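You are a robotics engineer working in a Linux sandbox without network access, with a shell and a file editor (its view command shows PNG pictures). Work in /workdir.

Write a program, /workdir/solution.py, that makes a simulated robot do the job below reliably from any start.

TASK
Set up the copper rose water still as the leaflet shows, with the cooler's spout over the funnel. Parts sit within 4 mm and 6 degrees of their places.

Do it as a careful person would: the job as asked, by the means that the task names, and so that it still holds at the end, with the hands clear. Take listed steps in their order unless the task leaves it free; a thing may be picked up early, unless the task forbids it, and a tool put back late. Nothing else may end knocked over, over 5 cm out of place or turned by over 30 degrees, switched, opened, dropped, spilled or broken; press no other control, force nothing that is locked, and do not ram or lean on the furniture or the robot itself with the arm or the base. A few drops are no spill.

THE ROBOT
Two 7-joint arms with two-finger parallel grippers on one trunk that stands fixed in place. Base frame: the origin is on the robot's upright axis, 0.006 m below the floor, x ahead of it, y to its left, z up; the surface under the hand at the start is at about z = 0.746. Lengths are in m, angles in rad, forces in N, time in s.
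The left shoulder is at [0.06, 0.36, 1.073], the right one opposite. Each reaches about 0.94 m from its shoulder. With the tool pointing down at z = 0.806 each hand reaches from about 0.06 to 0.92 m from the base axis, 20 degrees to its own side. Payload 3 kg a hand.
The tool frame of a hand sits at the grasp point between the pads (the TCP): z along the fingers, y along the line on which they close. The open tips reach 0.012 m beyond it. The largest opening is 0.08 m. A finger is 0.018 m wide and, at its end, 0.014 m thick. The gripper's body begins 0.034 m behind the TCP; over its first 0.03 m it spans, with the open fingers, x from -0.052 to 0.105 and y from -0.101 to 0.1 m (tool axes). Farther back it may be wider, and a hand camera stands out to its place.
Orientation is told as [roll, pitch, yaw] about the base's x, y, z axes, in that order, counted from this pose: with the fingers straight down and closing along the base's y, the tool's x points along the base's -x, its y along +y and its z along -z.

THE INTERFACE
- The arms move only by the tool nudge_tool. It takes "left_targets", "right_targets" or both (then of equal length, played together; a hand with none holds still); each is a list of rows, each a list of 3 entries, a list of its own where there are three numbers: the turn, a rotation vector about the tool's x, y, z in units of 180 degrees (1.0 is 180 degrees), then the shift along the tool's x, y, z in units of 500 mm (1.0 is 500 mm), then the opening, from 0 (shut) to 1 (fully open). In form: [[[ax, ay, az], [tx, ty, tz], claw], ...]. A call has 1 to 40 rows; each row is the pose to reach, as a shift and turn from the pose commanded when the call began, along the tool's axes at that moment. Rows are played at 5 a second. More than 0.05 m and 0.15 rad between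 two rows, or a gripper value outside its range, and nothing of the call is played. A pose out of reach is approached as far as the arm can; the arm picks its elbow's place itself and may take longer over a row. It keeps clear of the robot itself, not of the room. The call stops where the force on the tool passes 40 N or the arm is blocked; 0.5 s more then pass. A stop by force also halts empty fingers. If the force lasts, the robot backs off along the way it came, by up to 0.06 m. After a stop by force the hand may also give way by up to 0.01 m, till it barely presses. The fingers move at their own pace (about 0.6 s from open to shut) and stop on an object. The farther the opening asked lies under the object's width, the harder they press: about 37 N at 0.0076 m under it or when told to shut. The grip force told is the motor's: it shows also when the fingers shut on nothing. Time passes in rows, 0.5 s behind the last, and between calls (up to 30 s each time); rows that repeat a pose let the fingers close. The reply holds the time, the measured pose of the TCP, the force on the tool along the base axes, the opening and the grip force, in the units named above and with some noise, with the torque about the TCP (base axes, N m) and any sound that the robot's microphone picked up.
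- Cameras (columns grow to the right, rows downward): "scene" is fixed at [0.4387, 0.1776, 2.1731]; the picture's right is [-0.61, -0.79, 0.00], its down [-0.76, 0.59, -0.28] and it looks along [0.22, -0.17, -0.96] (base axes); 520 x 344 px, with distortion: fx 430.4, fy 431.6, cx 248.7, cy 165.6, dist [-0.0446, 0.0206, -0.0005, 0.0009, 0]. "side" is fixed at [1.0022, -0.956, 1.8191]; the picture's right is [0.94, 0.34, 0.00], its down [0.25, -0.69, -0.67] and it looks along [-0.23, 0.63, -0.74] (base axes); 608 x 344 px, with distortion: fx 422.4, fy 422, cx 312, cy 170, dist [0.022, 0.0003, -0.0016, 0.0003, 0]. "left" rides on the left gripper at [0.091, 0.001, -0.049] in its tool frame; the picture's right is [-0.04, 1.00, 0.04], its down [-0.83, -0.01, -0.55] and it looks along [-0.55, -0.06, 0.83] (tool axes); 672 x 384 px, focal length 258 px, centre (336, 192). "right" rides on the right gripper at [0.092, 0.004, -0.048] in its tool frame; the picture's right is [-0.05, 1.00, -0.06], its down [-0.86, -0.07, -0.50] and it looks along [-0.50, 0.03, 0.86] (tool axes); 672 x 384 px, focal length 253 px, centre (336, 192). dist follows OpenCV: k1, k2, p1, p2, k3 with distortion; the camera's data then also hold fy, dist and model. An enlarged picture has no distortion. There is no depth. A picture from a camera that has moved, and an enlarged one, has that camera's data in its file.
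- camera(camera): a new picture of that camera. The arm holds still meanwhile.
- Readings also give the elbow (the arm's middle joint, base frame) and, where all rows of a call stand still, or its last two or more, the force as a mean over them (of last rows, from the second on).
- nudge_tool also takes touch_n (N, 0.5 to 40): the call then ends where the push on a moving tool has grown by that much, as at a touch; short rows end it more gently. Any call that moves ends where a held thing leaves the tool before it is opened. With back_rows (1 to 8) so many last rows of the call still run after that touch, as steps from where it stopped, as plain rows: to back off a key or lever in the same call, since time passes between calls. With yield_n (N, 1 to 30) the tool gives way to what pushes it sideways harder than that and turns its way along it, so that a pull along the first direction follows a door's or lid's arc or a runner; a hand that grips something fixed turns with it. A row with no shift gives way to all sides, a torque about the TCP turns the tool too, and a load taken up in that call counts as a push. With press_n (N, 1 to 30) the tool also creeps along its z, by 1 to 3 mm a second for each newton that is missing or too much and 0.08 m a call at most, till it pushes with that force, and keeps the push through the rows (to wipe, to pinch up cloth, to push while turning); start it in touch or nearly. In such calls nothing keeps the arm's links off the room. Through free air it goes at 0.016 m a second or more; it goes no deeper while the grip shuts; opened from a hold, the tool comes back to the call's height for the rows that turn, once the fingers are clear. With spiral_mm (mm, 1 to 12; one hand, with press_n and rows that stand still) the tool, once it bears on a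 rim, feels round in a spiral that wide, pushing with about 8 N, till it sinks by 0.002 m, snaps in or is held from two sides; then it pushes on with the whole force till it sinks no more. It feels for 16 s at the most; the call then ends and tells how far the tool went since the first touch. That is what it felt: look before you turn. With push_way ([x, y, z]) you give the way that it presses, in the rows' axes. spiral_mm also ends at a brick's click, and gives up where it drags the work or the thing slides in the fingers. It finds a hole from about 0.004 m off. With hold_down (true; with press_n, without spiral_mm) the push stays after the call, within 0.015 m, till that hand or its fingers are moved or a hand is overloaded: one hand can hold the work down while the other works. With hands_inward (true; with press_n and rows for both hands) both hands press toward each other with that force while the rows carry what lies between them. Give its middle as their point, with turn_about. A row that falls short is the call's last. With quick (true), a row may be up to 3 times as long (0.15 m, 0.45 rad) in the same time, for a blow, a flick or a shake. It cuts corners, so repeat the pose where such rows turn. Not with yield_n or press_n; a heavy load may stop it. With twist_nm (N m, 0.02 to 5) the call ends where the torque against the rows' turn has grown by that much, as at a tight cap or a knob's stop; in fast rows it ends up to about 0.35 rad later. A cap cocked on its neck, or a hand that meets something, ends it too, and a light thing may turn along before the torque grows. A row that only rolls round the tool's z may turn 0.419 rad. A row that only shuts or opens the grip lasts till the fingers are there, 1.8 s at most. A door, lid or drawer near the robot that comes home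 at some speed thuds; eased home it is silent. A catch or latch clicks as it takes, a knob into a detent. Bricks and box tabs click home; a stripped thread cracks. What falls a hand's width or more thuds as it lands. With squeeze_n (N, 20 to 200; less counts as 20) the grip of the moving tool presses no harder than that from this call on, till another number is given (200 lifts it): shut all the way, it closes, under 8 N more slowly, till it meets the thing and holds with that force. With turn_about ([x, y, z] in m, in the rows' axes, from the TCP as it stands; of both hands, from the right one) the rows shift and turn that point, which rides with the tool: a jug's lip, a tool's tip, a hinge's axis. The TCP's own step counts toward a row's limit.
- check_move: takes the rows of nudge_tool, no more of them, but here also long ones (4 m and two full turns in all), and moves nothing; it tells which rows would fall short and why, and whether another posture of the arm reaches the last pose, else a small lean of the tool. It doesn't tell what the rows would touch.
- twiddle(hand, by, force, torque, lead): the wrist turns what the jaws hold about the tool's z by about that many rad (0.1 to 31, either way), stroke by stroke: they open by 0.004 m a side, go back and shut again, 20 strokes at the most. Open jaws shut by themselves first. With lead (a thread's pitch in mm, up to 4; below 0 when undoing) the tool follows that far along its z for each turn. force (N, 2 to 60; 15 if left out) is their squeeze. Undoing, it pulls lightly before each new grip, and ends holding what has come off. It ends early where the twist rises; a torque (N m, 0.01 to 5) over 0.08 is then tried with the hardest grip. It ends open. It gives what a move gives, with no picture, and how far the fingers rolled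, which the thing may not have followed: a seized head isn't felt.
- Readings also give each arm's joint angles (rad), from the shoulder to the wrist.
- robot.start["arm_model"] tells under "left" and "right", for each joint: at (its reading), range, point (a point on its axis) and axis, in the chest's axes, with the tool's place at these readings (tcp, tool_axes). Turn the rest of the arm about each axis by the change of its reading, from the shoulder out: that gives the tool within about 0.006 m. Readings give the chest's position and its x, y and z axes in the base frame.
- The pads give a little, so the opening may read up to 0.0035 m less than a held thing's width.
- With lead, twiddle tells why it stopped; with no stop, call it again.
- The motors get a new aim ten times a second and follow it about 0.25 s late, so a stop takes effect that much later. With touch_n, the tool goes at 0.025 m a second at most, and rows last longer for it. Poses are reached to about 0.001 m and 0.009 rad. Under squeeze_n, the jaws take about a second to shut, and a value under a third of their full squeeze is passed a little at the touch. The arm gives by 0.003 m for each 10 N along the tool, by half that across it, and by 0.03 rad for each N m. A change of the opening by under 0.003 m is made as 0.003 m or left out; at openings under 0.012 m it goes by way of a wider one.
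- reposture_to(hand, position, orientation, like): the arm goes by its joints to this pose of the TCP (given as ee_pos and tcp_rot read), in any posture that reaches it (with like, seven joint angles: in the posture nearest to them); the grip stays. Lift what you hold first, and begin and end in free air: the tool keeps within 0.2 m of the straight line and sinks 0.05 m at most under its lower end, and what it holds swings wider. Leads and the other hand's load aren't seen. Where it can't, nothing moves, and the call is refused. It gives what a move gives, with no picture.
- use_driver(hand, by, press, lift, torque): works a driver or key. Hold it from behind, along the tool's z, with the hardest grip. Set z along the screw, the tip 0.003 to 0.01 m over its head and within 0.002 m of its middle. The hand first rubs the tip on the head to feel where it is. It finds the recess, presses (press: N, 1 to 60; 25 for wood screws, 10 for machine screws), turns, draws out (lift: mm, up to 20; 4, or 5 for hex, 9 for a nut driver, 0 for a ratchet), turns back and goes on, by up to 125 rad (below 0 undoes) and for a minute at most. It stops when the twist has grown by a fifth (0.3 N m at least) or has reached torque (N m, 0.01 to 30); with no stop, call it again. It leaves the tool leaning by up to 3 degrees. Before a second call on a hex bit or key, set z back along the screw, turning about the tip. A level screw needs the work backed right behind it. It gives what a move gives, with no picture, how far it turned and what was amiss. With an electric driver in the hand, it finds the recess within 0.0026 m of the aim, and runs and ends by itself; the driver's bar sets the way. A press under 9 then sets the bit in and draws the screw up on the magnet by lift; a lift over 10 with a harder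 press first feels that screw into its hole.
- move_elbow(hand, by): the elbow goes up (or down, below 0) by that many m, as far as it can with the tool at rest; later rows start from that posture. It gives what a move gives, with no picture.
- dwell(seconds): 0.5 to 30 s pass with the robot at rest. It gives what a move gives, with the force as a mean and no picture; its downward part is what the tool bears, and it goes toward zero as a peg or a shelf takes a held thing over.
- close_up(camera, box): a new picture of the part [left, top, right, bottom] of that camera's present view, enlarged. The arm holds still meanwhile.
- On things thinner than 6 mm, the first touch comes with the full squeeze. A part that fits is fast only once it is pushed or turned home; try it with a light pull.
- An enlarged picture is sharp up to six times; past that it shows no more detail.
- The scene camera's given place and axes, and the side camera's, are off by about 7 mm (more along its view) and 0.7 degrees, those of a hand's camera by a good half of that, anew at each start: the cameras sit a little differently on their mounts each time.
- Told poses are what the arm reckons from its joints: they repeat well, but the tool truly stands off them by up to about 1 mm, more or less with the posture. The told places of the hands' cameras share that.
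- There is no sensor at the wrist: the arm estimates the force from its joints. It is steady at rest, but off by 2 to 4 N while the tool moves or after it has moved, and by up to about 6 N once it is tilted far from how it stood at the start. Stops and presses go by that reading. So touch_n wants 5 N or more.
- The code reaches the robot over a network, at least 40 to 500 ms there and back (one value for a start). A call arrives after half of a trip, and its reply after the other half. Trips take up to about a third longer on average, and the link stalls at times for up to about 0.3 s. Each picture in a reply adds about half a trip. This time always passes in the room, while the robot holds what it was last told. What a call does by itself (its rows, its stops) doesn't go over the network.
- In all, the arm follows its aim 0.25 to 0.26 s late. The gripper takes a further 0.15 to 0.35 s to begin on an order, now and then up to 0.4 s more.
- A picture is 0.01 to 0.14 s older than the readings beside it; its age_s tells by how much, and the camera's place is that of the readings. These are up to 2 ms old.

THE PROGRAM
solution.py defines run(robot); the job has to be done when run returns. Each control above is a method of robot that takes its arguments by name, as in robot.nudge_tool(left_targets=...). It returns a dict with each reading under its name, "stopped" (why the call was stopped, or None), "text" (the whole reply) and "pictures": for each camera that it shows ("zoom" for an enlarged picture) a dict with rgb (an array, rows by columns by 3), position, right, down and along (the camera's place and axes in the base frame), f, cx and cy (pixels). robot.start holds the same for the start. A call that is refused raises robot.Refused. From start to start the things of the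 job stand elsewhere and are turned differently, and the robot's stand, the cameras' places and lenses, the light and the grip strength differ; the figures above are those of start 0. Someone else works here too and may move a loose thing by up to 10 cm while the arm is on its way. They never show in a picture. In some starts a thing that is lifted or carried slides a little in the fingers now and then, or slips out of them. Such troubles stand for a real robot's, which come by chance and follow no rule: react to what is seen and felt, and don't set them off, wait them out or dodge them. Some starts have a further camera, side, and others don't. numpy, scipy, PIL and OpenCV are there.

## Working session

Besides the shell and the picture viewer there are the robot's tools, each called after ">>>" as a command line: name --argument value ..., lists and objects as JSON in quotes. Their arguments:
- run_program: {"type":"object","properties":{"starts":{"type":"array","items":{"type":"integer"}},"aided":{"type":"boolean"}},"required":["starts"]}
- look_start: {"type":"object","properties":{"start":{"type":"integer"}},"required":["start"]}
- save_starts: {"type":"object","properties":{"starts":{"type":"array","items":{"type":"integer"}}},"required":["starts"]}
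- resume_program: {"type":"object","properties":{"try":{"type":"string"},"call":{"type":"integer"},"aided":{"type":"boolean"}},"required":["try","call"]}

Start 0 reads:
t: 0.0
left_ee_pos: [0.6035, 0.1953, 1.0289]
left_tcp_rot: [0.0, 0.0, 0.0]
left_force: [0.0, 0.0, 0.0]
left_torque: [0.0, 0.0, 0.0]
left_width: 0.08
left_gripper_force: 0.2
left_joint angles: [0.197, 0.101, 0.098, 2.054, -0.012, 0.986, 0.302]
left_elbow: [0.17, 0.33, 1.379]
right_ee_pos: [0.561, -0.3328, 0.9928]
right_tcp_rot: [0.0, 0.0, 0.0]
right_force: [0.0, 0.0, 0.0]
right_torque: [0.0, 0.0, 0.0]
right_width: 0.08
right_gripper_force: 0.1
right_joint angles: [0.031, -0.037, 0.023, 2.328, 0.002, 0.848, 0.054]
right_elbow: [0.131, -0.3562, 1.3919]
chest position: [0.0, -0.0, 1.0731]
chest axes: [[1.0, 0.0, 0.0], [0.0, 1.0, 0.0], [0.0, 0.0, 1.0]]
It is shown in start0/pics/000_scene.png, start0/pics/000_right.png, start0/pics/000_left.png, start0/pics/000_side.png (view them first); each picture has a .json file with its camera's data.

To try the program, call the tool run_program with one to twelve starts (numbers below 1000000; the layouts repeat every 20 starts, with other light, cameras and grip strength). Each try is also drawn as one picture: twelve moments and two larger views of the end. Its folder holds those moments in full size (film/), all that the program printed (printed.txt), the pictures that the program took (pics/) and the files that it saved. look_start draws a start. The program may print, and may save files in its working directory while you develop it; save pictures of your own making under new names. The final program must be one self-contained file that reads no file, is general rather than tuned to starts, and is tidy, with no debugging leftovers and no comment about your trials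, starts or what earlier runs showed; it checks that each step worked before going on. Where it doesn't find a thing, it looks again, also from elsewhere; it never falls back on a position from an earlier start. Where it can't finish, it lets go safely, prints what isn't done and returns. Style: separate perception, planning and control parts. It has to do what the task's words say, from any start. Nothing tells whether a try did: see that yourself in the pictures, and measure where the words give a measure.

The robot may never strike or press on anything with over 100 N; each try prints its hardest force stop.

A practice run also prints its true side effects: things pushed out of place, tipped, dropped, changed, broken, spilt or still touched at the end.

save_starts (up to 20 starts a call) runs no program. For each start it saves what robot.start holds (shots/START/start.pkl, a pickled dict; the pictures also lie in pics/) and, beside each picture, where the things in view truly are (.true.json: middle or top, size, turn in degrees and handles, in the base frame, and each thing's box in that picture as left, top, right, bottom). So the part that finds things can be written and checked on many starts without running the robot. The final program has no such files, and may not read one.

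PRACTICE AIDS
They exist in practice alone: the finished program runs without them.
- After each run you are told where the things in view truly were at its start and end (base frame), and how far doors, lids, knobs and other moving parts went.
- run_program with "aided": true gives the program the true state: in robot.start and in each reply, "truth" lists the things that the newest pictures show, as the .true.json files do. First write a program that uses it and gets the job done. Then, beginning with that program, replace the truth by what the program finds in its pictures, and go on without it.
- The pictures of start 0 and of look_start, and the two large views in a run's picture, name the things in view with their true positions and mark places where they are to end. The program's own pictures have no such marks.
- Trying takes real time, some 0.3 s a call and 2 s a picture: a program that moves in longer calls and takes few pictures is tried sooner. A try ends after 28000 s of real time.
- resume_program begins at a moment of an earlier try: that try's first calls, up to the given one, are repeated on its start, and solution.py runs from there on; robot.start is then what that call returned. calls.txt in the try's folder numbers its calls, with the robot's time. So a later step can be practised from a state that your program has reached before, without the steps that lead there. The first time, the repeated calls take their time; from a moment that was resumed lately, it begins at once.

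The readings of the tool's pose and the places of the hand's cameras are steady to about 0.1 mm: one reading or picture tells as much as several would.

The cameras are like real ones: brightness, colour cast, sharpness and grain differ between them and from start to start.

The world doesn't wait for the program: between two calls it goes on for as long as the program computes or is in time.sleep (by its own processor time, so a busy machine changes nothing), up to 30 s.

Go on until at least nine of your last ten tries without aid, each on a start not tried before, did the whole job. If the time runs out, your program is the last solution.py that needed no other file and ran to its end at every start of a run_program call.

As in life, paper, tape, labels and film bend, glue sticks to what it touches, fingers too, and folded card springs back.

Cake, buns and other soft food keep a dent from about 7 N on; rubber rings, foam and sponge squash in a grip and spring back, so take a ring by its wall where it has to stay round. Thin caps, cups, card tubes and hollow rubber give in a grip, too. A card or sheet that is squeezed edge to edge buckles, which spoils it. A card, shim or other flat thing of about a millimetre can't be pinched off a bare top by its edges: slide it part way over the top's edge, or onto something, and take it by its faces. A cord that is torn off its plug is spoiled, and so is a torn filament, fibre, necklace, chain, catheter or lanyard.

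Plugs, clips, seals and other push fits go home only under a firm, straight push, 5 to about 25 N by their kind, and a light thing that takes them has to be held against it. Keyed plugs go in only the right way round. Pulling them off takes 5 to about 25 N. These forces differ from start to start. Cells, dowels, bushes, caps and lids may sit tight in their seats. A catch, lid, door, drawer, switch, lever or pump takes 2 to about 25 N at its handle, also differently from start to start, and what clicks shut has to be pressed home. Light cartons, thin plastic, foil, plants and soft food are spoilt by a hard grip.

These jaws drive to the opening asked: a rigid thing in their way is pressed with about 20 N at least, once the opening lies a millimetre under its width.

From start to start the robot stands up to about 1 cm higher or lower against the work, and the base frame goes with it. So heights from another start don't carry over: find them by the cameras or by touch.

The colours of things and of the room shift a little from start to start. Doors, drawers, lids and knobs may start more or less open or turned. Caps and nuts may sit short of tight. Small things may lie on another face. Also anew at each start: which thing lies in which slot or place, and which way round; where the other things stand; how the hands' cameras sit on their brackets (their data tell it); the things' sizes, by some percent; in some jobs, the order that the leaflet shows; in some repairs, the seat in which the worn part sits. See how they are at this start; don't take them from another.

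```bash
cd /workdir; ls -laR . | head -50; cat start0/pics/*.json; nproc; free -g
```

```text
.:
total 16
drwxr-xr-x  4 agent agent 4096 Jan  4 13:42 .
drwxr-xr-x 22 root  root  4096 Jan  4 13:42 ..
drwxr-xr-x  2 agent agent 4096 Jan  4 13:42 pics
drwxr-xr-x  3 agent agent 4096 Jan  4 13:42 start0

./pics:
total 8
drwxr-xr-x 2 agent agent 4096 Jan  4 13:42 .
drwxr-xr-x 4 agent agent 4096 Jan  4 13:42 ..

./start0:
total 12
drwxr-xr-x 3 agent agent 4096 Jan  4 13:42 .
drwxr-xr-x 4 agent agent 4096 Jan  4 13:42 ..
drwxr-xr-x 2 agent agent 4096 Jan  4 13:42 pics

./start0/pics:
total 1432
drwxr-xr-x 2 agent agent   4096 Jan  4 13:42 .
drwxr-xr-x 3 agent agent   4096 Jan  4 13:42 ..
-rw-r--r-- 1 agent agent    200 Jan  1  1970 000_left.json
-rw-r--r-- 1 agent agent 417573 Jan  1  1970 000_left.png
-rw-r--r-- 1 agent agent    197 Jan  1  1970 000_right.json
-rw-r--r-- 1 agent agent 370436 Jan  1  1970 000_right.png
-rw-r--r-- 1 agent agent    278 Jan  1  1970 000_scene.json
-rw-r--r-- 1 agent agent 288847 Jan  1  1970 000_scene.png
-rw-r--r-- 1 agent agent    272 Jan  1  1970 000_side.json
-rw-r--r-- 1 agent agent 357569 Jan  1  1970 000_side.png
{"position": [0.5137, 0.1958, 1.0771], "right": [0.0413, 0.9984, -0.0368], "down": [0.8343, -0.0143, 0.5511], "along": [0.5497, -0.0535, -0.8337], "f": 257.7, "cx": 336.0, "cy": 192.0, "age_s": 0.034}{"position": [0.4699, -0.3303, 1.041], "right": [0.0464, 0.9967, 0.0669], "down": [0.864, -0.0737, 0.4981], "along": [0.5014, 0.0346, -0.8645], "f": 252.9, "cx": 336.0, "cy": 192.0, "age_s": 0.054}{"position": [0.4387, 0.1776, 2.1731], "right": [-0.6097, -0.7926, 0.0], "down": [-0.7608, 0.5853, -0.2803], "along": [0.2222, -0.1709, -0.9599], "f": 430.4, "cx": 248.7, "cy": 165.6, "fy": 431.6, "dist": [-0.0446, 0.0206, -0.0005, 0.0009, 0],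 "model": "radial", "age_s": 0.117}{"position": [1.0022, -0.956, 1.8191], "right": [0.94, 0.3413, 0.0], "down": [0.2521, -0.6942, -0.6742], "along": [-0.2301, 0.6337, -0.7385], "f": 422.4, "cx": 312.0, "cy": 170.0, "fy": 422.0, "dist": [0.022, 0.0003, -0.0016, 0.0003, 0], "model": "radial", "age_s": 0.127}2
               total        used        free      shared  buff/cache   available
Mem:               3           0           3           0           0           3
Swap:              0           0           0
```

View /workdir/start0/pics/000_scene.png

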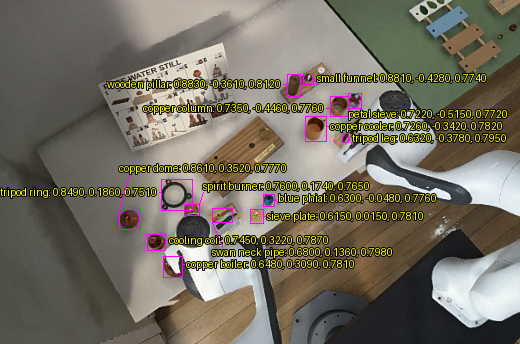

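View /workdir/start0/pics/000_side.png

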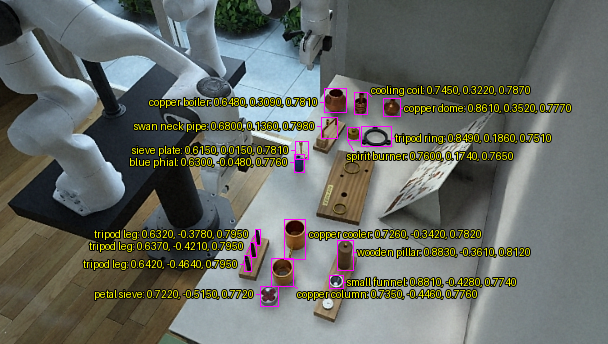

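View /workdir/start0/pics/000_left.png

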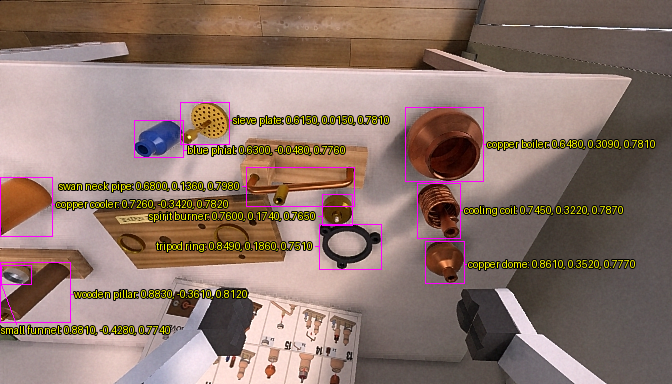

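View /workdir/start0/pics/000_right.png

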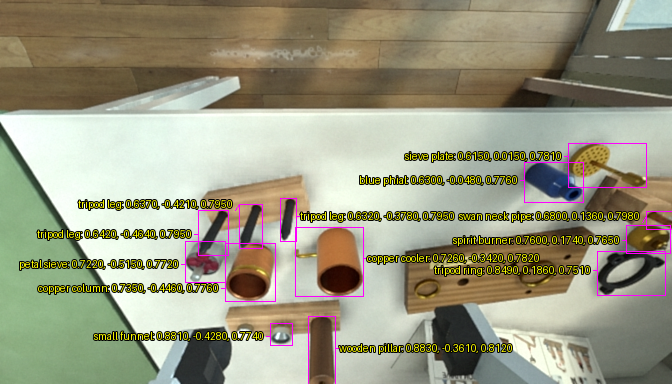

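>>> save_starts --starts '[0,1,2,3,4,5,6,7,8,9,10,11,12,13,14,15,16,17,18,19]'

```text
shots/0: start.pkl, pics/000_scene.true.json, pics/000_right.true.json, pics/000_left.true.json, pics/000_side.true.json
shots/1: start.pkl, pics/000_scene.true.json, pics/000_right.true.json, pics/000_left.true.json, pics/000_side.true.json
shots/2: start.pkl, pics/000_scene.true.json, pics/000_right.true.json, pics/000_left.true.json, pics/000_side.true.json
shots/3: start.pkl, pics/000_scene.true.json, pics/000_right.true.json, pics/000_left.true.json, pics/000_side.true.json
shots/4: start.pkl, pics/000_scene.true.json, pics/000_right.true.json, pics/000_left.true.json, pics/000_side.true.json
shots/5: start.pkl, pics/000_scene.true.json, pics/000_right.true.json, pics/000_left.true.json, pics/000_side.true.json
shots/6: start.pkl, pics/000_scene.true.json, pics/000_right.true.json, pics/000_left.true.json, pics/000_side.true.json
shots/7: start.pkl, pics/000_scene.true.json, pics/000_right.true.json, pics/000_left.true.json, pics/000_side.true.json
shots/8: start.pkl, pics/000_scene.true.json, pics/000_right.true.json, pics/000_left.true.json, pics/000_side.true.json
shots/9: start.pkl, pics/000_scene.true.json, pics/000_right.true.json, pics/000_left.true.json, pics/000_side.true.json
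shots/10: start.pkl, pics/000_scene.true.json, pics/000_right.true.json, pics/000_left.true.json, pics/000_side.true.json
shots/11: start.pkl, pics/000_scene.true.json, pics/000_right.true.json, pics/000_left.true.json, pics/000_side.true.json
shots/12: start.pkl, pics/000_scene.true.json, pics/000_right.true.json, pics/000_left.true.json, pics/000_side.true.json
shots/13: start.pkl, pics/000_scene.true.json, pics/000_right.true.json, pics/000_left.true.json, pics/000_side.true.json
shots/14: start.pkl, pics/000_scene.true.json, pics/000_right.true.json, pics/000_left.true.json, pics/000_side.true.json
shots/15: start.pkl, pics/000_scene.true.json, pics/000_right.true.json, pics/000_left.true.json, pics/000_side.true.json
shots/16: start.pkl, pics/000_scene.true.json, pics/000_right.true.json, pics/000_left.true.json, pics/000_side.true.json
shots/17: start.pkl, pics/000_scene.true.json, pics/000_right.true.json, pics/000_left.true.json, pics/000_side.true.json
shots/18: start.pkl, pics/000_scene.true.json, pics/000_right.true.json, pics/000_left.true.json, pics/000_side.true.json
shots/19: start.pkl, pics/000_scene.true.json, pics/000_right.true.json, pics/000_left.true.json, pics/000_side.true.json
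```

```bash
cd /workdir; ls -R shots/0; cat shots/0/pics/000_scene.true.json; echo; cat shots/0/pics/000_side.true.json; python -c "
import pickle
s=pickle.load(open('shots/0/start.pkl','rb'))
for k,v in s.items():
    if k=='pictures':
        for c,p in v.items(): print(c,{a:(b if a!='rgb' else b.shape) for a,b in p.items()})
    else: print(k,v)
"; python -V; pip list 2>/dev/null
```

```text
shots/0:
pics
start.pkl

shots/0/pics:
000_left.json
000_left.png
000_left.true.json
000_right.json
000_right.png
000_right.true.json
000_scene.json
000_scene.png
000_scene.true.json
000_side.json
000_side.png
000_side.true.json
{"time_s": 0.0, "things": [{"name": "spirit burner", "centre": [0.76, 0.174, 0.765], "size": [0.046, 0.046, 0.038], "yaw": -102.0, "tilt": 0, "foot_top_z": [0.746, 0.785], "box": [184, 204, 199, 215]}, {"name": "tripod leg", "centre": [0.642, -0.464, 0.795], "size": [0.012, 0.012, 0.09], "yaw": 47.0, "tilt": 0, "foot_top_z": [0.75, 0.84]}, {"name": "tripod leg", "centre": [0.637, -0.421, 0.795], "size": [0.012, 0.012, 0.09], "yaw": 1.0, "tilt": 0, "foot_top_z": [0.75, 0.84]}, {"name": "tripod leg", "centre": [0.632, -0.378, 0.795], "size": [0.012, 0.012, 0.09], "yaw": 81.0, "tilt": 0, "foot_top_z": [0.75, 0.84], "box": [342, 133, 348, 142]}, {"name": "tripod ring", "centre": [0.849, 0.186, 0.751], "size": [0.106, 0.103, 0.01], "yaw": -103.0, "tilt": 0, "foot_top_z": [0.746, 0.756], "box": [161, 179, 192, 210]}, {"name": "copper boiler", "centre": [0.648, 0.309, 0.781], "size": [0.086, 0.086, 0.069], "yaw": -113.0, "tilt": 0, "foot_top_z": [0.746, 0.815], "box": [163, 256, 182, 277]}, {"name": "sieve plate", "centre": [0.615, 0.015, 0.781], "size": [0.046, 0.046, 0.069], "yaw": -78.0, "tilt": 0, "foot_top_z": [0.746, 0.815], "box": [250, 209, 263, 223]},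 {"name": "copper column", "centre": [0.735, -0.446, 0.776], "size": [0.057, 0.057, 0.059], "yaw": -85.0, "tilt": 0, "foot_top_z": [0.746, 0.806], "box": [330, 96, 348, 116]}, {"name": "petal sieve", "centre": [0.722, -0.515, 0.772], "size": [0.047, 0.047, 0.052], "yaw": -88.0, "tilt": 0, "foot_top_z": [0.746, 0.798], "box": [348, 93, 361, 108]}, {"name": "copper dome", "centre": [0.861, 0.352, 0.777], "size": [0.062, 0.062, 0.061], "yaw": -122.0, "tilt": 0, "foot_top_z": [0.746, 0.808], "box": [119, 209, 139, 229]}, {"name": "wooden pillar", "centre": [0.883, -0.361, 0.812], "size": [0.038, 0.038, 0.117], "yaw": 39.0, "tilt": 0, "foot_top_z": [0.754, 0.871], "box": [287, 74, 300, 96]}, {"name": "blue phial", "centre": [0.63, -0.048, 0.776], "size": [0.033, 0.033, 0.059], "yaw": -104.0, "tilt": 0, "foot_top_z": [0.746, 0.806], "box": [263, 194, 274, 206]}, {"name": "small funnel", "centre": [0.881, -0.428, 0.774], "size": [0.036, 0.036, 0.035], "yaw": -59.0, "tilt": 0, "foot_top_z": [0.757, 0.791], "box": [303, 73, 313, 84]}, {"name": "copper cooler", "centre": [0.726, -0.342, 0.782], "size": [0.094, 0.059, 0.072], "yaw": -85.0, "tilt": 0, "foot_top_z": [0.746, 0.818], "box": [305, 116, 326, 141]}, {"name": "cooling coil", "centre": [0.745, 0.322, 0.787], "size": [0.049, 0.049, 0.081], "yaw": -112.0, "tilt": 0, "foot_top_z": [0.746, 0.828], "box": [147, 234, 165, 250]}, {"name": "swan neck pipe", "centre": [0.68, 0.136, 0.798], "size": [0.131, 0.013, 0.096], "yaw": 83.0, "tilt": 0, "foot_top_z": [0.75, 0.846], "box": [212, 208, 232, 222]}]}
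{"time_s": 0.0, "things": [{"name": "spirit burner", "centre": [0.76, 0.174, 0.765], "size": [0.046, 0.046, 0.038], "yaw": -102.0, "tilt": 0, "foot_top_z": [0.746, 0.785], "box": [347, 127, 359, 140]}, {"name": "tripod leg", "centre": [0.642, -0.464, 0.795], "size": [0.012, 0.012, 0.09], "yaw": 47.0, "tilt": 0, "foot_top_z": [0.75, 0.84], "box": [244, 255, 251, 271]}, {"name": "tripod leg", "centre": [0.637, -0.421, 0.795], "size": [0.012, 0.012, 0.09], "yaw": 1.0, "tilt": 0, "foot_top_z": [0.75, 0.84], "box": [250, 242, 256, 257]}, {"name": "tripod leg", "centre": [0.632, -0.378, 0.795], "size": [0.012, 0.012, 0.09], "yaw": 81.0, "tilt": 0, "foot_top_z": [0.75, 0.84], "box": [255, 229, 260, 245]}, {"name": "tripod ring", "centre": [0.849, 0.186, 0.751], "size": [0.106, 0.103, 0.01], "yaw": -103.0, "tilt": 0, "foot_top_z": [0.746, 0.756], "box": [361, 126, 391, 146]}, {"name": "copper boiler", "centre": [0.648, 0.309, 0.781], "size": [0.086, 0.086, 0.069], "yaw": -113.0, "tilt": 0, "foot_top_z": [0.746, 0.815], "box": [324, 88, 346, 112]}, {"name": "sieve plate", "centre": [0.615, 0.015, 0.781], "size": [0.046, 0.046, 0.069], "yaw": -78.0, "tilt": 0, "foot_top_z": [0.746, 0.815], "box": [295, 141, 308, 159]}, {"name": "copper column", "centre": [0.735, -0.446, 0.776], "size": [0.057, 0.057, 0.059], "yaw": -85.0, "tilt": 0, "foot_top_z": [0.746, 0.806], "box": [271, 258, 293, 286]}, {"name": "petal sieve", "centre": [0.722, -0.515, 0.772], "size": [0.047, 0.047, 0.052], "yaw": -88.0, "tilt": 0, "foot_top_z": [0.746, 0.798], "box": [260, 286, 278, 306]}, {"name": "copper dome", "centre": [0.861, 0.352, 0.777], "size": [0.062, 0.062, 0.061], "yaw": -122.0, "tilt": 0, "foot_top_z": [0.746, 0.808], "box": [383, 98, 400, 116]}, {"name": "wooden pillar", "centre": [0.883, -0.361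, 0.812], "size": [0.038, 0.038, 0.117], "yaw": 39.0, "tilt": 0, "foot_top_z": [0.754, 0.871], "box": [337, 240, 353, 270]}, {"name": "blue phial", "centre": [0.63, -0.048, 0.776], "size": [0.033, 0.033, 0.059], "yaw": -104.0, "tilt": 0, "foot_top_z": [0.746, 0.806], "box": [294, 154, 304, 172]}, {"name": "small funnel", "centre": [0.881, -0.428, 0.774], "size": [0.036, 0.036, 0.035], "yaw": -59.0, "tilt": 0, "foot_top_z": [0.757, 0.791], "box": [329, 275, 343, 288]}, {"name": "copper cooler", "centre": [0.726, -0.342, 0.782], "size": [0.094, 0.059, 0.072], "yaw": -85.0, "tilt": 0, "foot_top_z": [0.746, 0.818], "box": [284, 219, 305, 259]}, {"name": "cooling coil", "centre": [0.745, 0.322, 0.787], "size": [0.049, 0.049, 0.081], "yaw": -112.0, "tilt": 0, "foot_top_z": [0.746, 0.828], "box": [354, 92, 367, 114]}, {"name": "swan neck pipe", "centre": [0.68, 0.136, 0.798], "size": [0.131, 0.013, 0.096], "yaw": 83.0, "tilt": 0, "foot_top_z": [0.75, 0.846], "box": [321, 117, 337, 138]}]}stopped None
text t: 0.0
left_ee_pos: [0.6035, 0.1953, 1.0289]
left_tcp_rot: [0.0, 0.0, 0.0]
left_force: [0.0, 0.0, 0.0]
left_torque: [0.0, 0.0, 0.0]
left_width: 0.08
left_gripper_force: 0.2
left_joint angles: [0.197, 0.101, 0.098, 2.054, -0.012, 0.986, 0.302]
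left_elbow: [0.17, 0.33, 1.379]
right_ee_pos: [0.561, -0.3328, 0.9928]
right_tcp_rot: [0.0, 0.0, 0.0]
right_force: [0.0, 0.0, 0.0]
right_torque: [0.0, 0.0, 0.0]
right_width: 0.08
right_gripper_force: 0.1
right_joint angles: [0.031, -0.037, 0.023, 2.328, 0.002, 0.848, 0.054]
right_elbow: [0.131, -0.3562, 1.3919]
chest position: [0.0, -0.0, 1.0731]
chest axes: [[1.0, 0.0, 0.0], [0.0, 1.0, 0.0], [0.0, 0.0, 1.0]]
t 0.0
left_ee_pos [0.6035, 0.1953, 1.0289]
left_tcp_rot [0.0, 0.0, 0.0]
left_force [0.0, 0.0, 0.0]
left_torque [0.0, 0.0, 0.0]
left_width 0.08
left_gripper_force 0.2
left_joint angles [0.197, 0.101, 0.098, 2.054, -0.012, 0.986, 0.302]
left_elbow [0.17, 0.33, 1.379]
right_ee_pos [0.561, -0.3328, 0.9928]
right_tcp_rot [0.0, 0.0, 0.0]
right_force [0.0, 0.0, 0.0]
right_torque [0.0, 0.0, 0.0]
right_width 0.08
right_gripper_force 0.1
right_joint angles [0.031, -0.037, 0.023, 2.328, 0.002, 0.848, 0.054]
right_elbow [0.131, -0.3562, 1.3919]
chest position [0.0, -0.0, 1.0731]
chest axes [[1.0, 0.0, 0.0], [0.0, 1.0, 0.0], [0.0, 0.0, 1.0]]
scene {'position': array([0.4387, 0.1776, 2.1731]), 'right': array([-0.6097, -0.7926,  0.    ]), 'down': array([-0.7608,  0.5853, -0.2803]), 'along': array([ 0.2222, -0.1709, -0.9599]), 'f': 430.4, 'cx': 248.7, 'cy': 165.6, 'fy': 431.6, 'dist': array([-0.0446,  0.0206, -0.0005,  0.0009,  0.    ]), 'model': 'radial', 'age_s': 0.117, 'rgb': (344, 520, 3)}
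right {'position': array([ 0.4699, -0.3303,  1.041 ]), 'right': array([0.0464, 0.9967, 0.0669]), 'down': array([ 0.864 , -0.0737,  0.4981]), 'along': array([ 0.5014,  0.0346, -0.8645]), 'f': 252.9, 'cx': 336.0, 'cy': 192.0, 'age_s': 0.054, 'rgb': (384, 672, 3)}
left {'position': array([0.5137, 0.1958, 1.0771]), 'right': array([ 0.0413,  0.9984, -0.0368]), 'down': array([ 0.8343, -0.0143,  0.5511]), 'along': array([ 0.5497, -0.0535, -0.8337]), 'f': 257.7, 'cx': 336.0, 'cy': 192.0, 'age_s': 0.034, 'rgb': (384, 672, 3)}
side {'position': array([ 1.0022, -0.956 ,  1.8191]), 'right': array([0.94  , 0.3413, 0.    ]), 'down': array([ 0.2521, -0.6942, -0.6742]), 'along': array([-0.2301,  0.6337, -0.7385]), 'f': 422.4, 'cx': 312.0, 'cy': 170.0, 'fy': 422.0, 'dist': array([ 0.022 ,  0.0003, -0.0016,  0.0003,  0.    ]), 'model': 'radial', 'age_s': 0.127, 'rgb': (344, 608, 3)}
arm_model {'left': {'at': [0.19809, 0.10175, 0.09826, 2.0539, -0.01204, 0.98594, 0.30247], 'range': [[-2.86234, 2.86234], [-1.72788, 1.72788], [-2.86234, 2.86234], [0.10472, 3.03687], [-2.86234, 2.86234], [-0.57596, 3.12414], [-3.64774, 2.07694]], 'point': [[0.06, 0.36, 0.0], [0.06, 0.36, 0.0], [0.0915, 0.3537, 0.3144], [0.17, 0.3297, 0.306], [0.5195, 0.2217, 0.163], [0.5195, 0.2217, 0.163], [0.6035, 0.1954, 0.056]], 'axis': [[0.0, 0.0, -1.0], [0.1968, 0.9805, 0.0], [-0.0996, 0.02, -0.9948], [0.2915, 0.9565, -0.01], [-0.7962, 0.2484, 0.5517], [0.2979, 0.9546, 0.0001], [-0.0005, 0.0001, 1.0]], 'slides': [False, False, False, False, False, False, False], 'tcp': [0.6036, 0.1954, -0.044], 'tool_axes': [[-1.0, 0.0001, -0.0005], [0.0001, 1.0, -0.0001], [0.0005, -0.0001, -1.0]]}, 'right': {'at': [0.03089, -0.0363, 0.02339, 2.32897, 0.00122, 0.84858, 0.05323], 'range': [[-2.86234, 2.86234], [-1.72788, 1.72788], [-2.86234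, 2.86234], [0.10472, 3.03687], [-2.86234, 2.86234], [-0.57596, 3.12414], [-3.64774, 2.07694]], 'point': [[0.06, -0.36, 0.0], [0.06, -0.36, 0.0], [0.0485, -0.3604, 0.3158], [0.1309, -0.3559, 0.3188], [0.4731, -0.3375, 0.1269], [0.4731, -0.3375, 0.1269], [0.561, -0.3328, 0.0199]], 'axis': [[0.0, 0.0, 1.0], [-0.0309, 0.9995, 0.0], [-0.0362, -0.0011, 0.9993], [-0.0542, 0.9985, -0.0008], [0.7494, 0.0401, -0.6609], [-0.0535, 0.9986, 0.0], [0.0002, 0.0, -1.0]], 'slides': [False, False, False, False, False, False, False], 'tcp': [0.561, -0.3328, -0.0801], 'tool_axes': [[-1.0, -0.0002, -0.0002], [-0.0002, 1.0, 0.0], [0.0002, 0.0, -1.0]]}}
Python 3.13.15
```

```bash
cd /workdir; python -c "
import numpy, scipy, PIL, cv2; print(numpy.__version__, scipy.__version__, PIL.__version__, cv2.__version__)
try:
    import torch
except Exception as e: print(e)
try:
    import matplotlib
except Exception as e: print(e)
try:
    import sklearn
except Exception as e: print(e)
try:
    import numba
except Exception as e: print(e)
"; which gcc g++ cc; ls $(python -c "import numpy,os;print(os.path.dirname(os.path.dirname(numpy.__file__)))")
python - <<'E'
import pickle, numpy as np, cv2
ims=[]
for s in range(20):
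    d=pickle.load(open(f'shots/{s}/start.pkl','rb'))
    print(s,{c:(p['rgb'].shape,p['f']) for c,p in d['pictures'].items()}, d['pictures']['scene']['position'], d['left_ee_pos'], d['right_ee_pos'],d['left_tcp_rot'])
    im=d['pictures']['scene']['rgb']
    c=np.zeros((400,640,3),np.uint8); c[:im.shape[0],:im.shape[1]]=im[:400,:640]
    ims.append(c)
for k in range(3):
    sub=ims[k*6:k*6+6]
    cv2.imwrite(f'pics/scene{k}.png',np.vstack([np.hstack(sub[i*3:i*3+3]) for i in range(2)])[...,::-1])
E
cat > solution.py <<'E'
def run(robot):
    r=robot.close_up(camera='scene', box=[90,35,240,160])
    print(r['text'], {k:(v if k!='rgb' else v.shape) for k,v in r['pictures']['zoom'].items()})
    print(r.get('truth'))
    r=robot.close_up(camera='scene', box=[190,100,290,190])
    r=robot.close_up(camera='left', box=[90,170,300,290])
    r=robot.close_up(camera='left', box=[220,120,400,240])
    r=robot.close_up(camera='left', box=[370,100,520,300])
    r=robot.close_up(camera='side', box=[280,80,410,180])
    r=robot.close_up(camera='side', box=[230,210,370,330])
    r=robot.close_up(camera='side', box=[300,140,400,230])
    print(r['text'], {k:(v if k!='rgb' else v.shape) for k,v in r['pictures']['zoom'].items()})
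E
```

```text
2.3.5 1.16.1 12.3.0 4.12.0
No module named 'torch'
No module named 'matplotlib'
No module named 'sklearn'
No module named 'numba'
OpenGL
PIL
__pycache__
absl
absl_py-2.2.2.dist-info
etils
etils-1.12.0.dist-info
fsspec
fsspec-2024.12.0.dist-info
glfw
glfw-2.10.0.dist-info
importlib_resources
importlib_resources-6.4.4.dist-info
mujoco
mujoco-3.10.0.dist-info
mujoco.libs
numpy
numpy-2.3.5.dist-info
numpy.libs
pillow-12.3.0.dist-info
pillow.libs
pyopengl-3.1.10.dist-info
scipy
scipy-1.16.1.dist-info
scipy.libs
typing_extensions-4.15.0.dist-info
typing_extensions.py
zipp
zipp-3.21.0.dist-info
0 {'scene': ((344, 520, 3), 430.4), 'right': ((384, 672, 3), 252.9), 'left': ((384, 672, 3), 257.7), 'side': ((344, 608, 3), 422.4)} [0.4387 0.1776 2.1731] [0.6035, 0.1953, 1.0289] [0.561, -0.3328, 0.9928] [0.0, 0.0, 0.0]
1 {'scene': ((344, 520, 3), 352.7), 'right': ((384, 672, 3), 259.3), 'left': ((384, 672, 3), 252.8), 'side': ((344, 608, 3), 490.2)} [ 0.8025 -0.2312  1.8881] [0.6155, 0.024, 1.0918] [0.4402, -0.3914, 1.0206] [0.0, 0.0, 0.0]
2 {'scene': ((344, 520, 3), 445.8), 'right': ((384, 672, 3), 226.9), 'left': ((384, 672, 3), 255.1), 'side': ((344, 608, 3), 375.9)} [ 0.4419 -0.1948  1.8586] [0.5561, 0.1679, 1.0652] [0.4405, -0.3293, 1.0712] [0.002, 0.0, 0.0]
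3 {'scene': ((344, 520, 3), 358.5), 'right': ((384, 672, 3), 245.4), 'left': ((384, 672, 3), 247.4), 'side': ((344, 608, 3), 466.4)} [ 0.9914 -0.2388  1.8306] [0.5287, 0.1642, 1.0318] [0.5302, -0.2132, 1.0051] [0.0, -0.001, 0.0]
4 {'scene': ((344, 520, 3), 287.1), 'right': ((384, 672, 3), 264.7), 'left': ((384, 672, 3), 220.1), 'side': ((344, 608, 3), 358.2)} [ 0.5411 -0.415   1.8376] [0.5884, 0.1825, 1.0385] [0.4874, -0.1712, 0.9819] [0.0, -0.002, 0.0]
5 {'scene': ((344, 520, 3), 445.8), 'right': ((384, 672, 3), 249.2), 'left': ((384, 672, 3), 223.7), 'side': ((344, 608, 3), 469.2)} [ 0.2498 -0.3779  2.1294] [0.5655, 0.2752, 1.0776] [0.5835, -0.197, 1.018] [0.0, -0.002, 0.002]
6 {'scene': ((344, 520, 3), 320.3), 'right': ((384, 672, 3), 242.2), 'left': ((384, 672, 3), 222.0), 'side': ((344, 608, 3), 371.8)} [0.4323 0.2311 1.8195] [0.5078, 0.0888, 1.0172] [0.4322, -0.2953, 1.071] [0.0, 0.0, -0.002]
7 {'scene': ((344, 520, 3), 428.4), 'right': ((384, 672, 3), 239.7), 'left': ((384, 672, 3), 267.8), 'side': ((344, 608, 3), 453.3)} [ 0.4612 -0.019   2.0612] [0.2852, 0.5704, 1.003] [0.3674, -0.6453, 1.0224] [0.002, 0.002, -0.002]
8 {'scene': ((344, 520, 3), 297.0), 'right': ((384, 672, 3), 267.7), 'left': ((384, 672, 3), 264.0), 'side': ((344, 608, 3), 471.0)} [ 0.8213 -0.2997  1.8722] [0.6237, 0.1847, 1.058] [0.5164, -0.2983, 1.0898] [0.0, 0.0, 0.0]
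9 {'scene': ((344, 520, 3), 438.4), 'right': ((384, 672, 3), 259.0), 'left': ((384, 672, 3), 256.6), 'side': ((344, 608, 3), 351.2)} [ 0.5025 -0.0686  1.8962] [0.4829, 0.0521, 1.0063] [0.501, -0.3295, 1.0152] [0.0, 0.0, 0.002]
10 {'scene': ((344, 520, 3), 291.7), 'right': ((384, 672, 3), 250.6), 'left': ((384, 672, 3), 235.6), 'side': ((344, 608, 3), 357.9)} [ 0.5519 -0.3164  1.8555] [0.5443, 0.1979, 1.0831] [0.6423, -0.2325, 0.9838] [0.0, 0.0, 0.0]
11 {'scene': ((344, 520, 3), 336.6), 'right': ((384, 672, 3), 272.6), 'left': ((384, 672, 3), 234.6), 'side': ((344, 608, 3), 471.0)} [ 0.953  -0.3017  1.8205] [0.6149, 0.1613, 1.0646] [0.5567, -0.3234, 1.0825] [0.0, 0.0, 0.0]
12 {'scene': ((344, 520, 3), 430.2), 'right': ((384, 672, 3), 240.2), 'left': ((384, 672, 3), 233.8), 'side': ((344, 608, 3), 367.2)} [0.4874 0.1418 1.8552] [0.4959, 0.2253, 1.0462] [0.5573, -0.2532, 1.0424] [0.0, -0.002, 0.0]
13 {'scene': ((344, 520, 3), 335.5), 'right': ((384, 672, 3), 229.9), 'left': ((384, 672, 3), 238.9), 'side': ((344, 608, 3), 330.1)} [ 0.5332 -0.3291  1.8578] [0.6374, 0.1744, 1.053] [0.5133, -0.3854, 1.0434] [0.0, 0.0, 0.0]
14 {'scene': ((344, 520, 3), 350.1), 'right': ((384, 672, 3), 228.6), 'left': ((384, 672, 3), 219.4), 'side': ((344, 608, 3), 302.3)} [0.5354 0.2664 1.9757] [0.3298, 0.5082, 1.1003] [0.4872, -0.3901, 1.0017] [0.0, 0.0, 0.0]
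15 {'scene': ((344, 520, 3), 428.4), 'right': ((384, 672, 3), 240.0), 'left': ((384, 672, 3), 277.3), 'side': ((344, 608, 3), 363.4)} [ 0.3752 -0.0659  2.1952] [0.5934, 0.1998, 1.0202] [0.4555, -0.2485, 1.0214] [-0.002, 0.001, 0.004]
16 {'scene': ((344, 520, 3), 317.1), 'right': ((384, 672, 3), 231.7), 'left': ((384, 672, 3), 265.9), 'side': ((344, 608, 3), 437.2)} [0.4874 0.2649 1.8802] [0.489, 0.2028, 1.0959] [0.5981, -0.2381, 1.0775] [0.0, -0.002, -0.002]
17 {'scene': ((344, 520, 3), 389.4), 'right': ((384, 672, 3), 229.1), 'left': ((384, 672, 3), 226.2), 'side': ((344, 608, 3), 378.6)} [ 0.4385 -0.2792  2.1776] [0.4829, 0.2211, 1.0034] [0.652, -0.1418, 1.0832] [0.0, 0.0, 0.0]
18 {'scene': ((344, 520, 3), 314.1), 'right': ((384, 672, 3), 250.0), 'left': ((384, 672, 3), 233.5), 'side': ((344, 608, 3), 333.1)} [ 0.5011 -0.3908  1.8307] [0.485, 0.2333, 1.0055] [0.5188, -0.2193, 1.0533] [0.003, -0.003, -0.007]
19 {'scene': ((344, 520, 3), 262.5), 'right': ((384, 672, 3), 234.3), 'left': ((384, 672, 3), 257.2), 'side': ((344, 608, 3), 333.0)} [ 0.5364 -0.2781  1.8101] [0.6258, 0.2696, 0.9782] [0.6083, -0.1705, 0.9873] [0.0, 0.0, 0.0]which: no gcc in (/usr/local/sbin:/usr/local/bin:/usr/sbin:/usr/bin:/sbin:/bin)
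which: no g++ in (/usr/local/sbin:/usr/local/bin:/usr/sbin:/usr/bin:/sbin:/bin)
which: no cc in (/usr/local/sbin:/usr/local/bin:/usr/sbin:/usr/bin:/sbin:/bin)
```

>>> run_program --starts '[0]' --aided true

```text
start 0: the program ran to its end; ended at 2 s after 8 calls; force stops 0; side effects: none; picture: runs/002_start0/film.png
truly, at the start (base frame, m): spirit burner middle [0.76, 0.174, 0.765], turned -102.0 degrees; tripod leg middle [0.642, -0.464, 0.795], turned 47.0 degrees; tripod leg middle [0.637, -0.421, 0.795], turned 1.0 degrees; tripod leg middle [0.632, -0.378, 0.795], turned 81.0 degrees; tripod ring middle [0.849, 0.186, 0.751], turned -103.0 degrees; copper boiler middle [0.648, 0.309, 0.781], turned -113.0 degrees; sieve plate middle [0.615, 0.015, 0.781], turned -78.0 degrees; copper column middle [0.735, -0.446, 0.776], turned -85.0 degrees; petal sieve middle [0.722, -0.515, 0.772], turned -88.0 degrees; copper dome middle [0.861, 0.352, 0.777], turned -122.0 degrees; wooden pillar middle [0.883, -0.361, 0.812], turned 39.0 degrees; blue phial middle [0.63, -0.048, 0.776], turned -104.0 degrees; small funnel middle [0.881, -0.428, 0.774], turned -59.0 degrees; copper cooler middle [0.726, -0.342, 0.782], turned -85.0 degrees; cooling coil middle [0.745, 0.322, 0.787], turned -112.0 degrees; swan neck pipe middle [0.68, 0.136, 0.798], turned 83.0 degrees
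truly, at the end (base frame, m): spirit burner middle [0.76, 0.174, 0.765], turned -102.0 degrees; tripod leg middle [0.642, -0.464, 0.795], turned 47.0 degrees; tripod leg middle [0.637, -0.421, 0.795], turned 1.0 degrees; tripod leg middle [0.632, -0.378, 0.795], turned 81.0 degrees; tripod ring middle [0.849, 0.186, 0.751], turned -103.0 degrees; copper boiler middle [0.648, 0.309, 0.781], turned -113.0 degrees; sieve plate middle [0.615, 0.015, 0.781], turned -78.0 degrees; copper column middle [0.735, -0.446, 0.776], turned -85.0 degrees; petal sieve middle [0.722, -0.515, 0.772], turned -88.0 degrees; copper dome middle [0.861, 0.352, 0.777], turned -122.0 degrees; wooden pillar middle [0.883, -0.361, 0.812], turned 39.0 degrees; blue phial middle [0.63, -0.048, 0.776], turned -104.0 degrees; small funnel middle [0.881, -0.428, 0.774], turned -59.0 degrees; copper cooler middle [0.726, -0.342, 0.782], turned -85.0 degrees; cooling coil middle [0.745, 0.322, 0.787], turned -112.0 degrees; swan neck pipe middle [0.68, 0.136, 0.798], turned 83.0 degrees
, 'foot_top_z': [0.746, 0.785]}, {'name': 'tripod leg', 'centre': [0.642, -0.464, 0.795], 'size': [0.012, 0.012, 0.09], 'yaw': 47.0, 'tilt': 0, 'foot_top_z': [0.75, 0.84]}, {'name': 'tripod leg', 'centre': [0.637, -0.421, 0.795], 'size': [0.012, 0.012, 0.09], 'yaw': 1.0, 'tilt': 0, 'foot_top_z': [0.75, 0.84]}, {'name': 'tripod leg', 'centre': [0.632, -0.378, 0.795], 'size': [0.012, 0.012, 0.09], 'yaw': 81.0, 'tilt': 0, 'foot_top_z': [0.75, 0.84]}, {'name': 'tripod ring', 'centre': [0.849, 0.186, 0.751], 'size': [0.106, 0.103, 0.01], 'yaw': -103.0, 'tilt': 0, 'foot_top_z': [0.746, 0.756]}, {'name': 'copper boiler', 'centre': [0.648, 0.309, 0.781], 'size': [0.086, 0.086, 0.069], 'yaw': -113.0, 'tilt': 0, 'foot_top_z':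 [0.746, 0.815]}, {'name': 'sieve plate', 'centre': [0.615, 0.015, 0.781], 'size': [0.046, 0.046, 0.069], 'yaw': -78.0, 'tilt': 0, 'foot_top_z': [0.746, 0.815]}, {'name': 'copper column', 'centre': [0.735, -0.446, 0.776], 'size': [0.057, 0.057, 0.059], 'yaw': -85.0, 'tilt': 0, 'foot_top_z': [0.746, 0.806]}, {'name': 'petal sieve', 'centre': [0.722, -0.515, 0.772], 'size': [0.047, 0.047, 0.052], 'yaw': -88.0, 'tilt': 0, 'foot_top_z': [0.746, 0.798]}, {'name': 'copper dome', 'centre': [0.861, 0.352, 0.777], 'size': [0.062, 0.062, 0.061], 'yaw': -122.0, 'tilt': 0, 'foot_top_z': [0.746, 0.808]}, {'name': 'wooden pillar', 'centre': [0.883, -0.361, 0.812], 'size': [0.038, 0.038, 0.117], 'yaw': 39.0, 'tilt': 0, 'foot_top_z': [0.754, 0.871]}, {'name': 'blue phial', 'centre': [0.63, -0.048, 0.776], 'size': [0.033, 0.033, 0.059], 'yaw': -104.0, 'tilt': 0, 'foot_top_z': [0.746, 0.806]}, {'name': 'small funnel', 'centre': [0.881, -0.428, 0.774], 'size': [0.036, 0.036, 0.035], 'yaw': -59.0, 'tilt': 0, 'foot_top_z': [0.757, 0.791]}, {'name': 'copper cooler', 'centre': [0.726, -0.342, 0.782], 'size': [0.094, 0.059, 0.072], 'yaw': -85.0, 'tilt': 0, 'foot_top_z': [0.746, 0.818]}, {'name': 'cooling coil', 'centre': [0.745, 0.322, 0.787], 'size': [0.049, 0.049, 0.081], 'yaw': -112.0, 'tilt': 0, 'foot_top_z': [0.746, 0.828]}, {'name': 'swan neck pipe', 'centre': [0.68, 0.136, 0.798], 'size': [0.131, 0.013, 0.096], 'yaw': 83.0, 'tilt': 0, 'foot_top_z': [0.75, 0.846]}]
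3.84 times; it has an f, cx and cy of its own {'position': array([ 1.0022, -0.956 ,  1.8191]), 'right': array([0.94  , 0.3413, 0.    ]), 'down': array([ 0.2521, -0.6942, -0.6742]), 'along': array([-0.2301,  0.6337, -0.7385]), 'f': 1620.6, 'cx': 158.2, 'cy': 115.0, 'age_s': 0.126, 'rgb': (346, 608, 3)}
```

```bash
cd /workdir; ls -R runs; head -c 1500 runs/002_start0/printed.txt; cat runs/002_start0/calls.txt
```

```text
runs:
002_start0

runs/002_start0:
calls.txt
film
film.png
pics
printed.txt
solution.py

runs/002_start0/film:
00_0s.png
01_0s.png
02_0s.png
03_0s.png
04_0s.png
05_0s.png
06_2s.png
07_2s.png
08_2s.png
09_2s.png
10_2s.png
11_2s.png

runs/002_start0/pics:
000_left.json
000_left.png
000_right.json
000_right.png
000_scene.json
000_scene.png
000_side.json
000_side.png
001_zoom.json
001_zoom.png
002_zoom.json
002_zoom.png
003_zoom.json
003_zoom.png
004_zoom.json
004_zoom.png
005_zoom.json
005_zoom.png
006_zoom.json
006_zoom.png
007_zoom.json
007_zoom.png
008_zoom.json
008_zoom.png
2.75 times; it has an f, cx and cy of its own {'position': array([0.4387, 0.1776, 2.1731]), 'right': array([-0.6097, -0.7926,  0.    ]), 'down': array([-0.7608,  0.5853, -0.2803]), 'along': array([ 0.2222, -0.1709, -0.9599]), 'f': 1185.2, 'cx': 492.7, 'cy': 362.0, 'age_s': 0.104, 'rgb': (347, 520, 3)}
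[{'name': 'spirit burner', 'centre': [0.76, 0.174, 0.765], 'size': [0.046, 0.046, 0.038], 'yaw': -102.0, 'tilt': 0, 'foot_top_z': [0.746, 0.785]}, {'name': 'tripod leg', 'centre': [0.642, -0.464, 0.795], 'size': [0.012, 0.012, 0.09], 'yaw': 47.0, 'tilt': 0, 'foot_top_z': [0.75, 0.84]}, {'name': 'tripod leg', 'centre': [0.637, -0.421, 0.795], 'size': [0.012, 0.012, 0.09], 'yaw': 1.0, 'tilt': 0, 'foot_top_z': [0.75, 0.84]}, {'name': 'tripod leg', 'centre': [0.632, -0.378, 0.795], 'size': [0.012, 0.012, 0.09], 'yaw': 81.0, 'tilt': 0, 'foot_top_z': [0.75, 0.84]}, {'name': 'tripod ring', 'centre': [0.849, 0.186, 0.751], 'size': [0.106, 0.103, 0.01], 'yaw': -103.0, 'tilt': 0, 'foot_top_z': [0.746, 0.756]}, {'name': 'copper boiler', 'centre': [0.648, 0.309, 0.781], 'size': [0.086, 0.086, 0.069], 'yaw': -113.0, 'tilt': 0, 'foot_top_z': [0.746, 0.815]}, {'name': 'sieve plate', 'centre': [0.615, 0.015, 0.781], 'size': [0.046, 0.046, 0.069], 'yaw': -78.0, 'tilt': 0, 'foot_top_z': [0.746, 0.815]}, {'name': 'copper column', 'centre': [0.735, -0.446, 0.776], 'size': [0.057, 0.057, 0.059], 'yaw': -85.0, 'tilt': 0, 'foot_top_z': [0.746, 0.806]}, {'name': 'petal sieve', 'centre': [0.722, -0.515,1 0.1 s close_up
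2 0.5 s close_up
3 0.8 s close_up
4 1.1 s close_up
5 1.3 s close_up
6 1.6 s close_up
7 1.9 s close_up
8 2.1 s close_up
```

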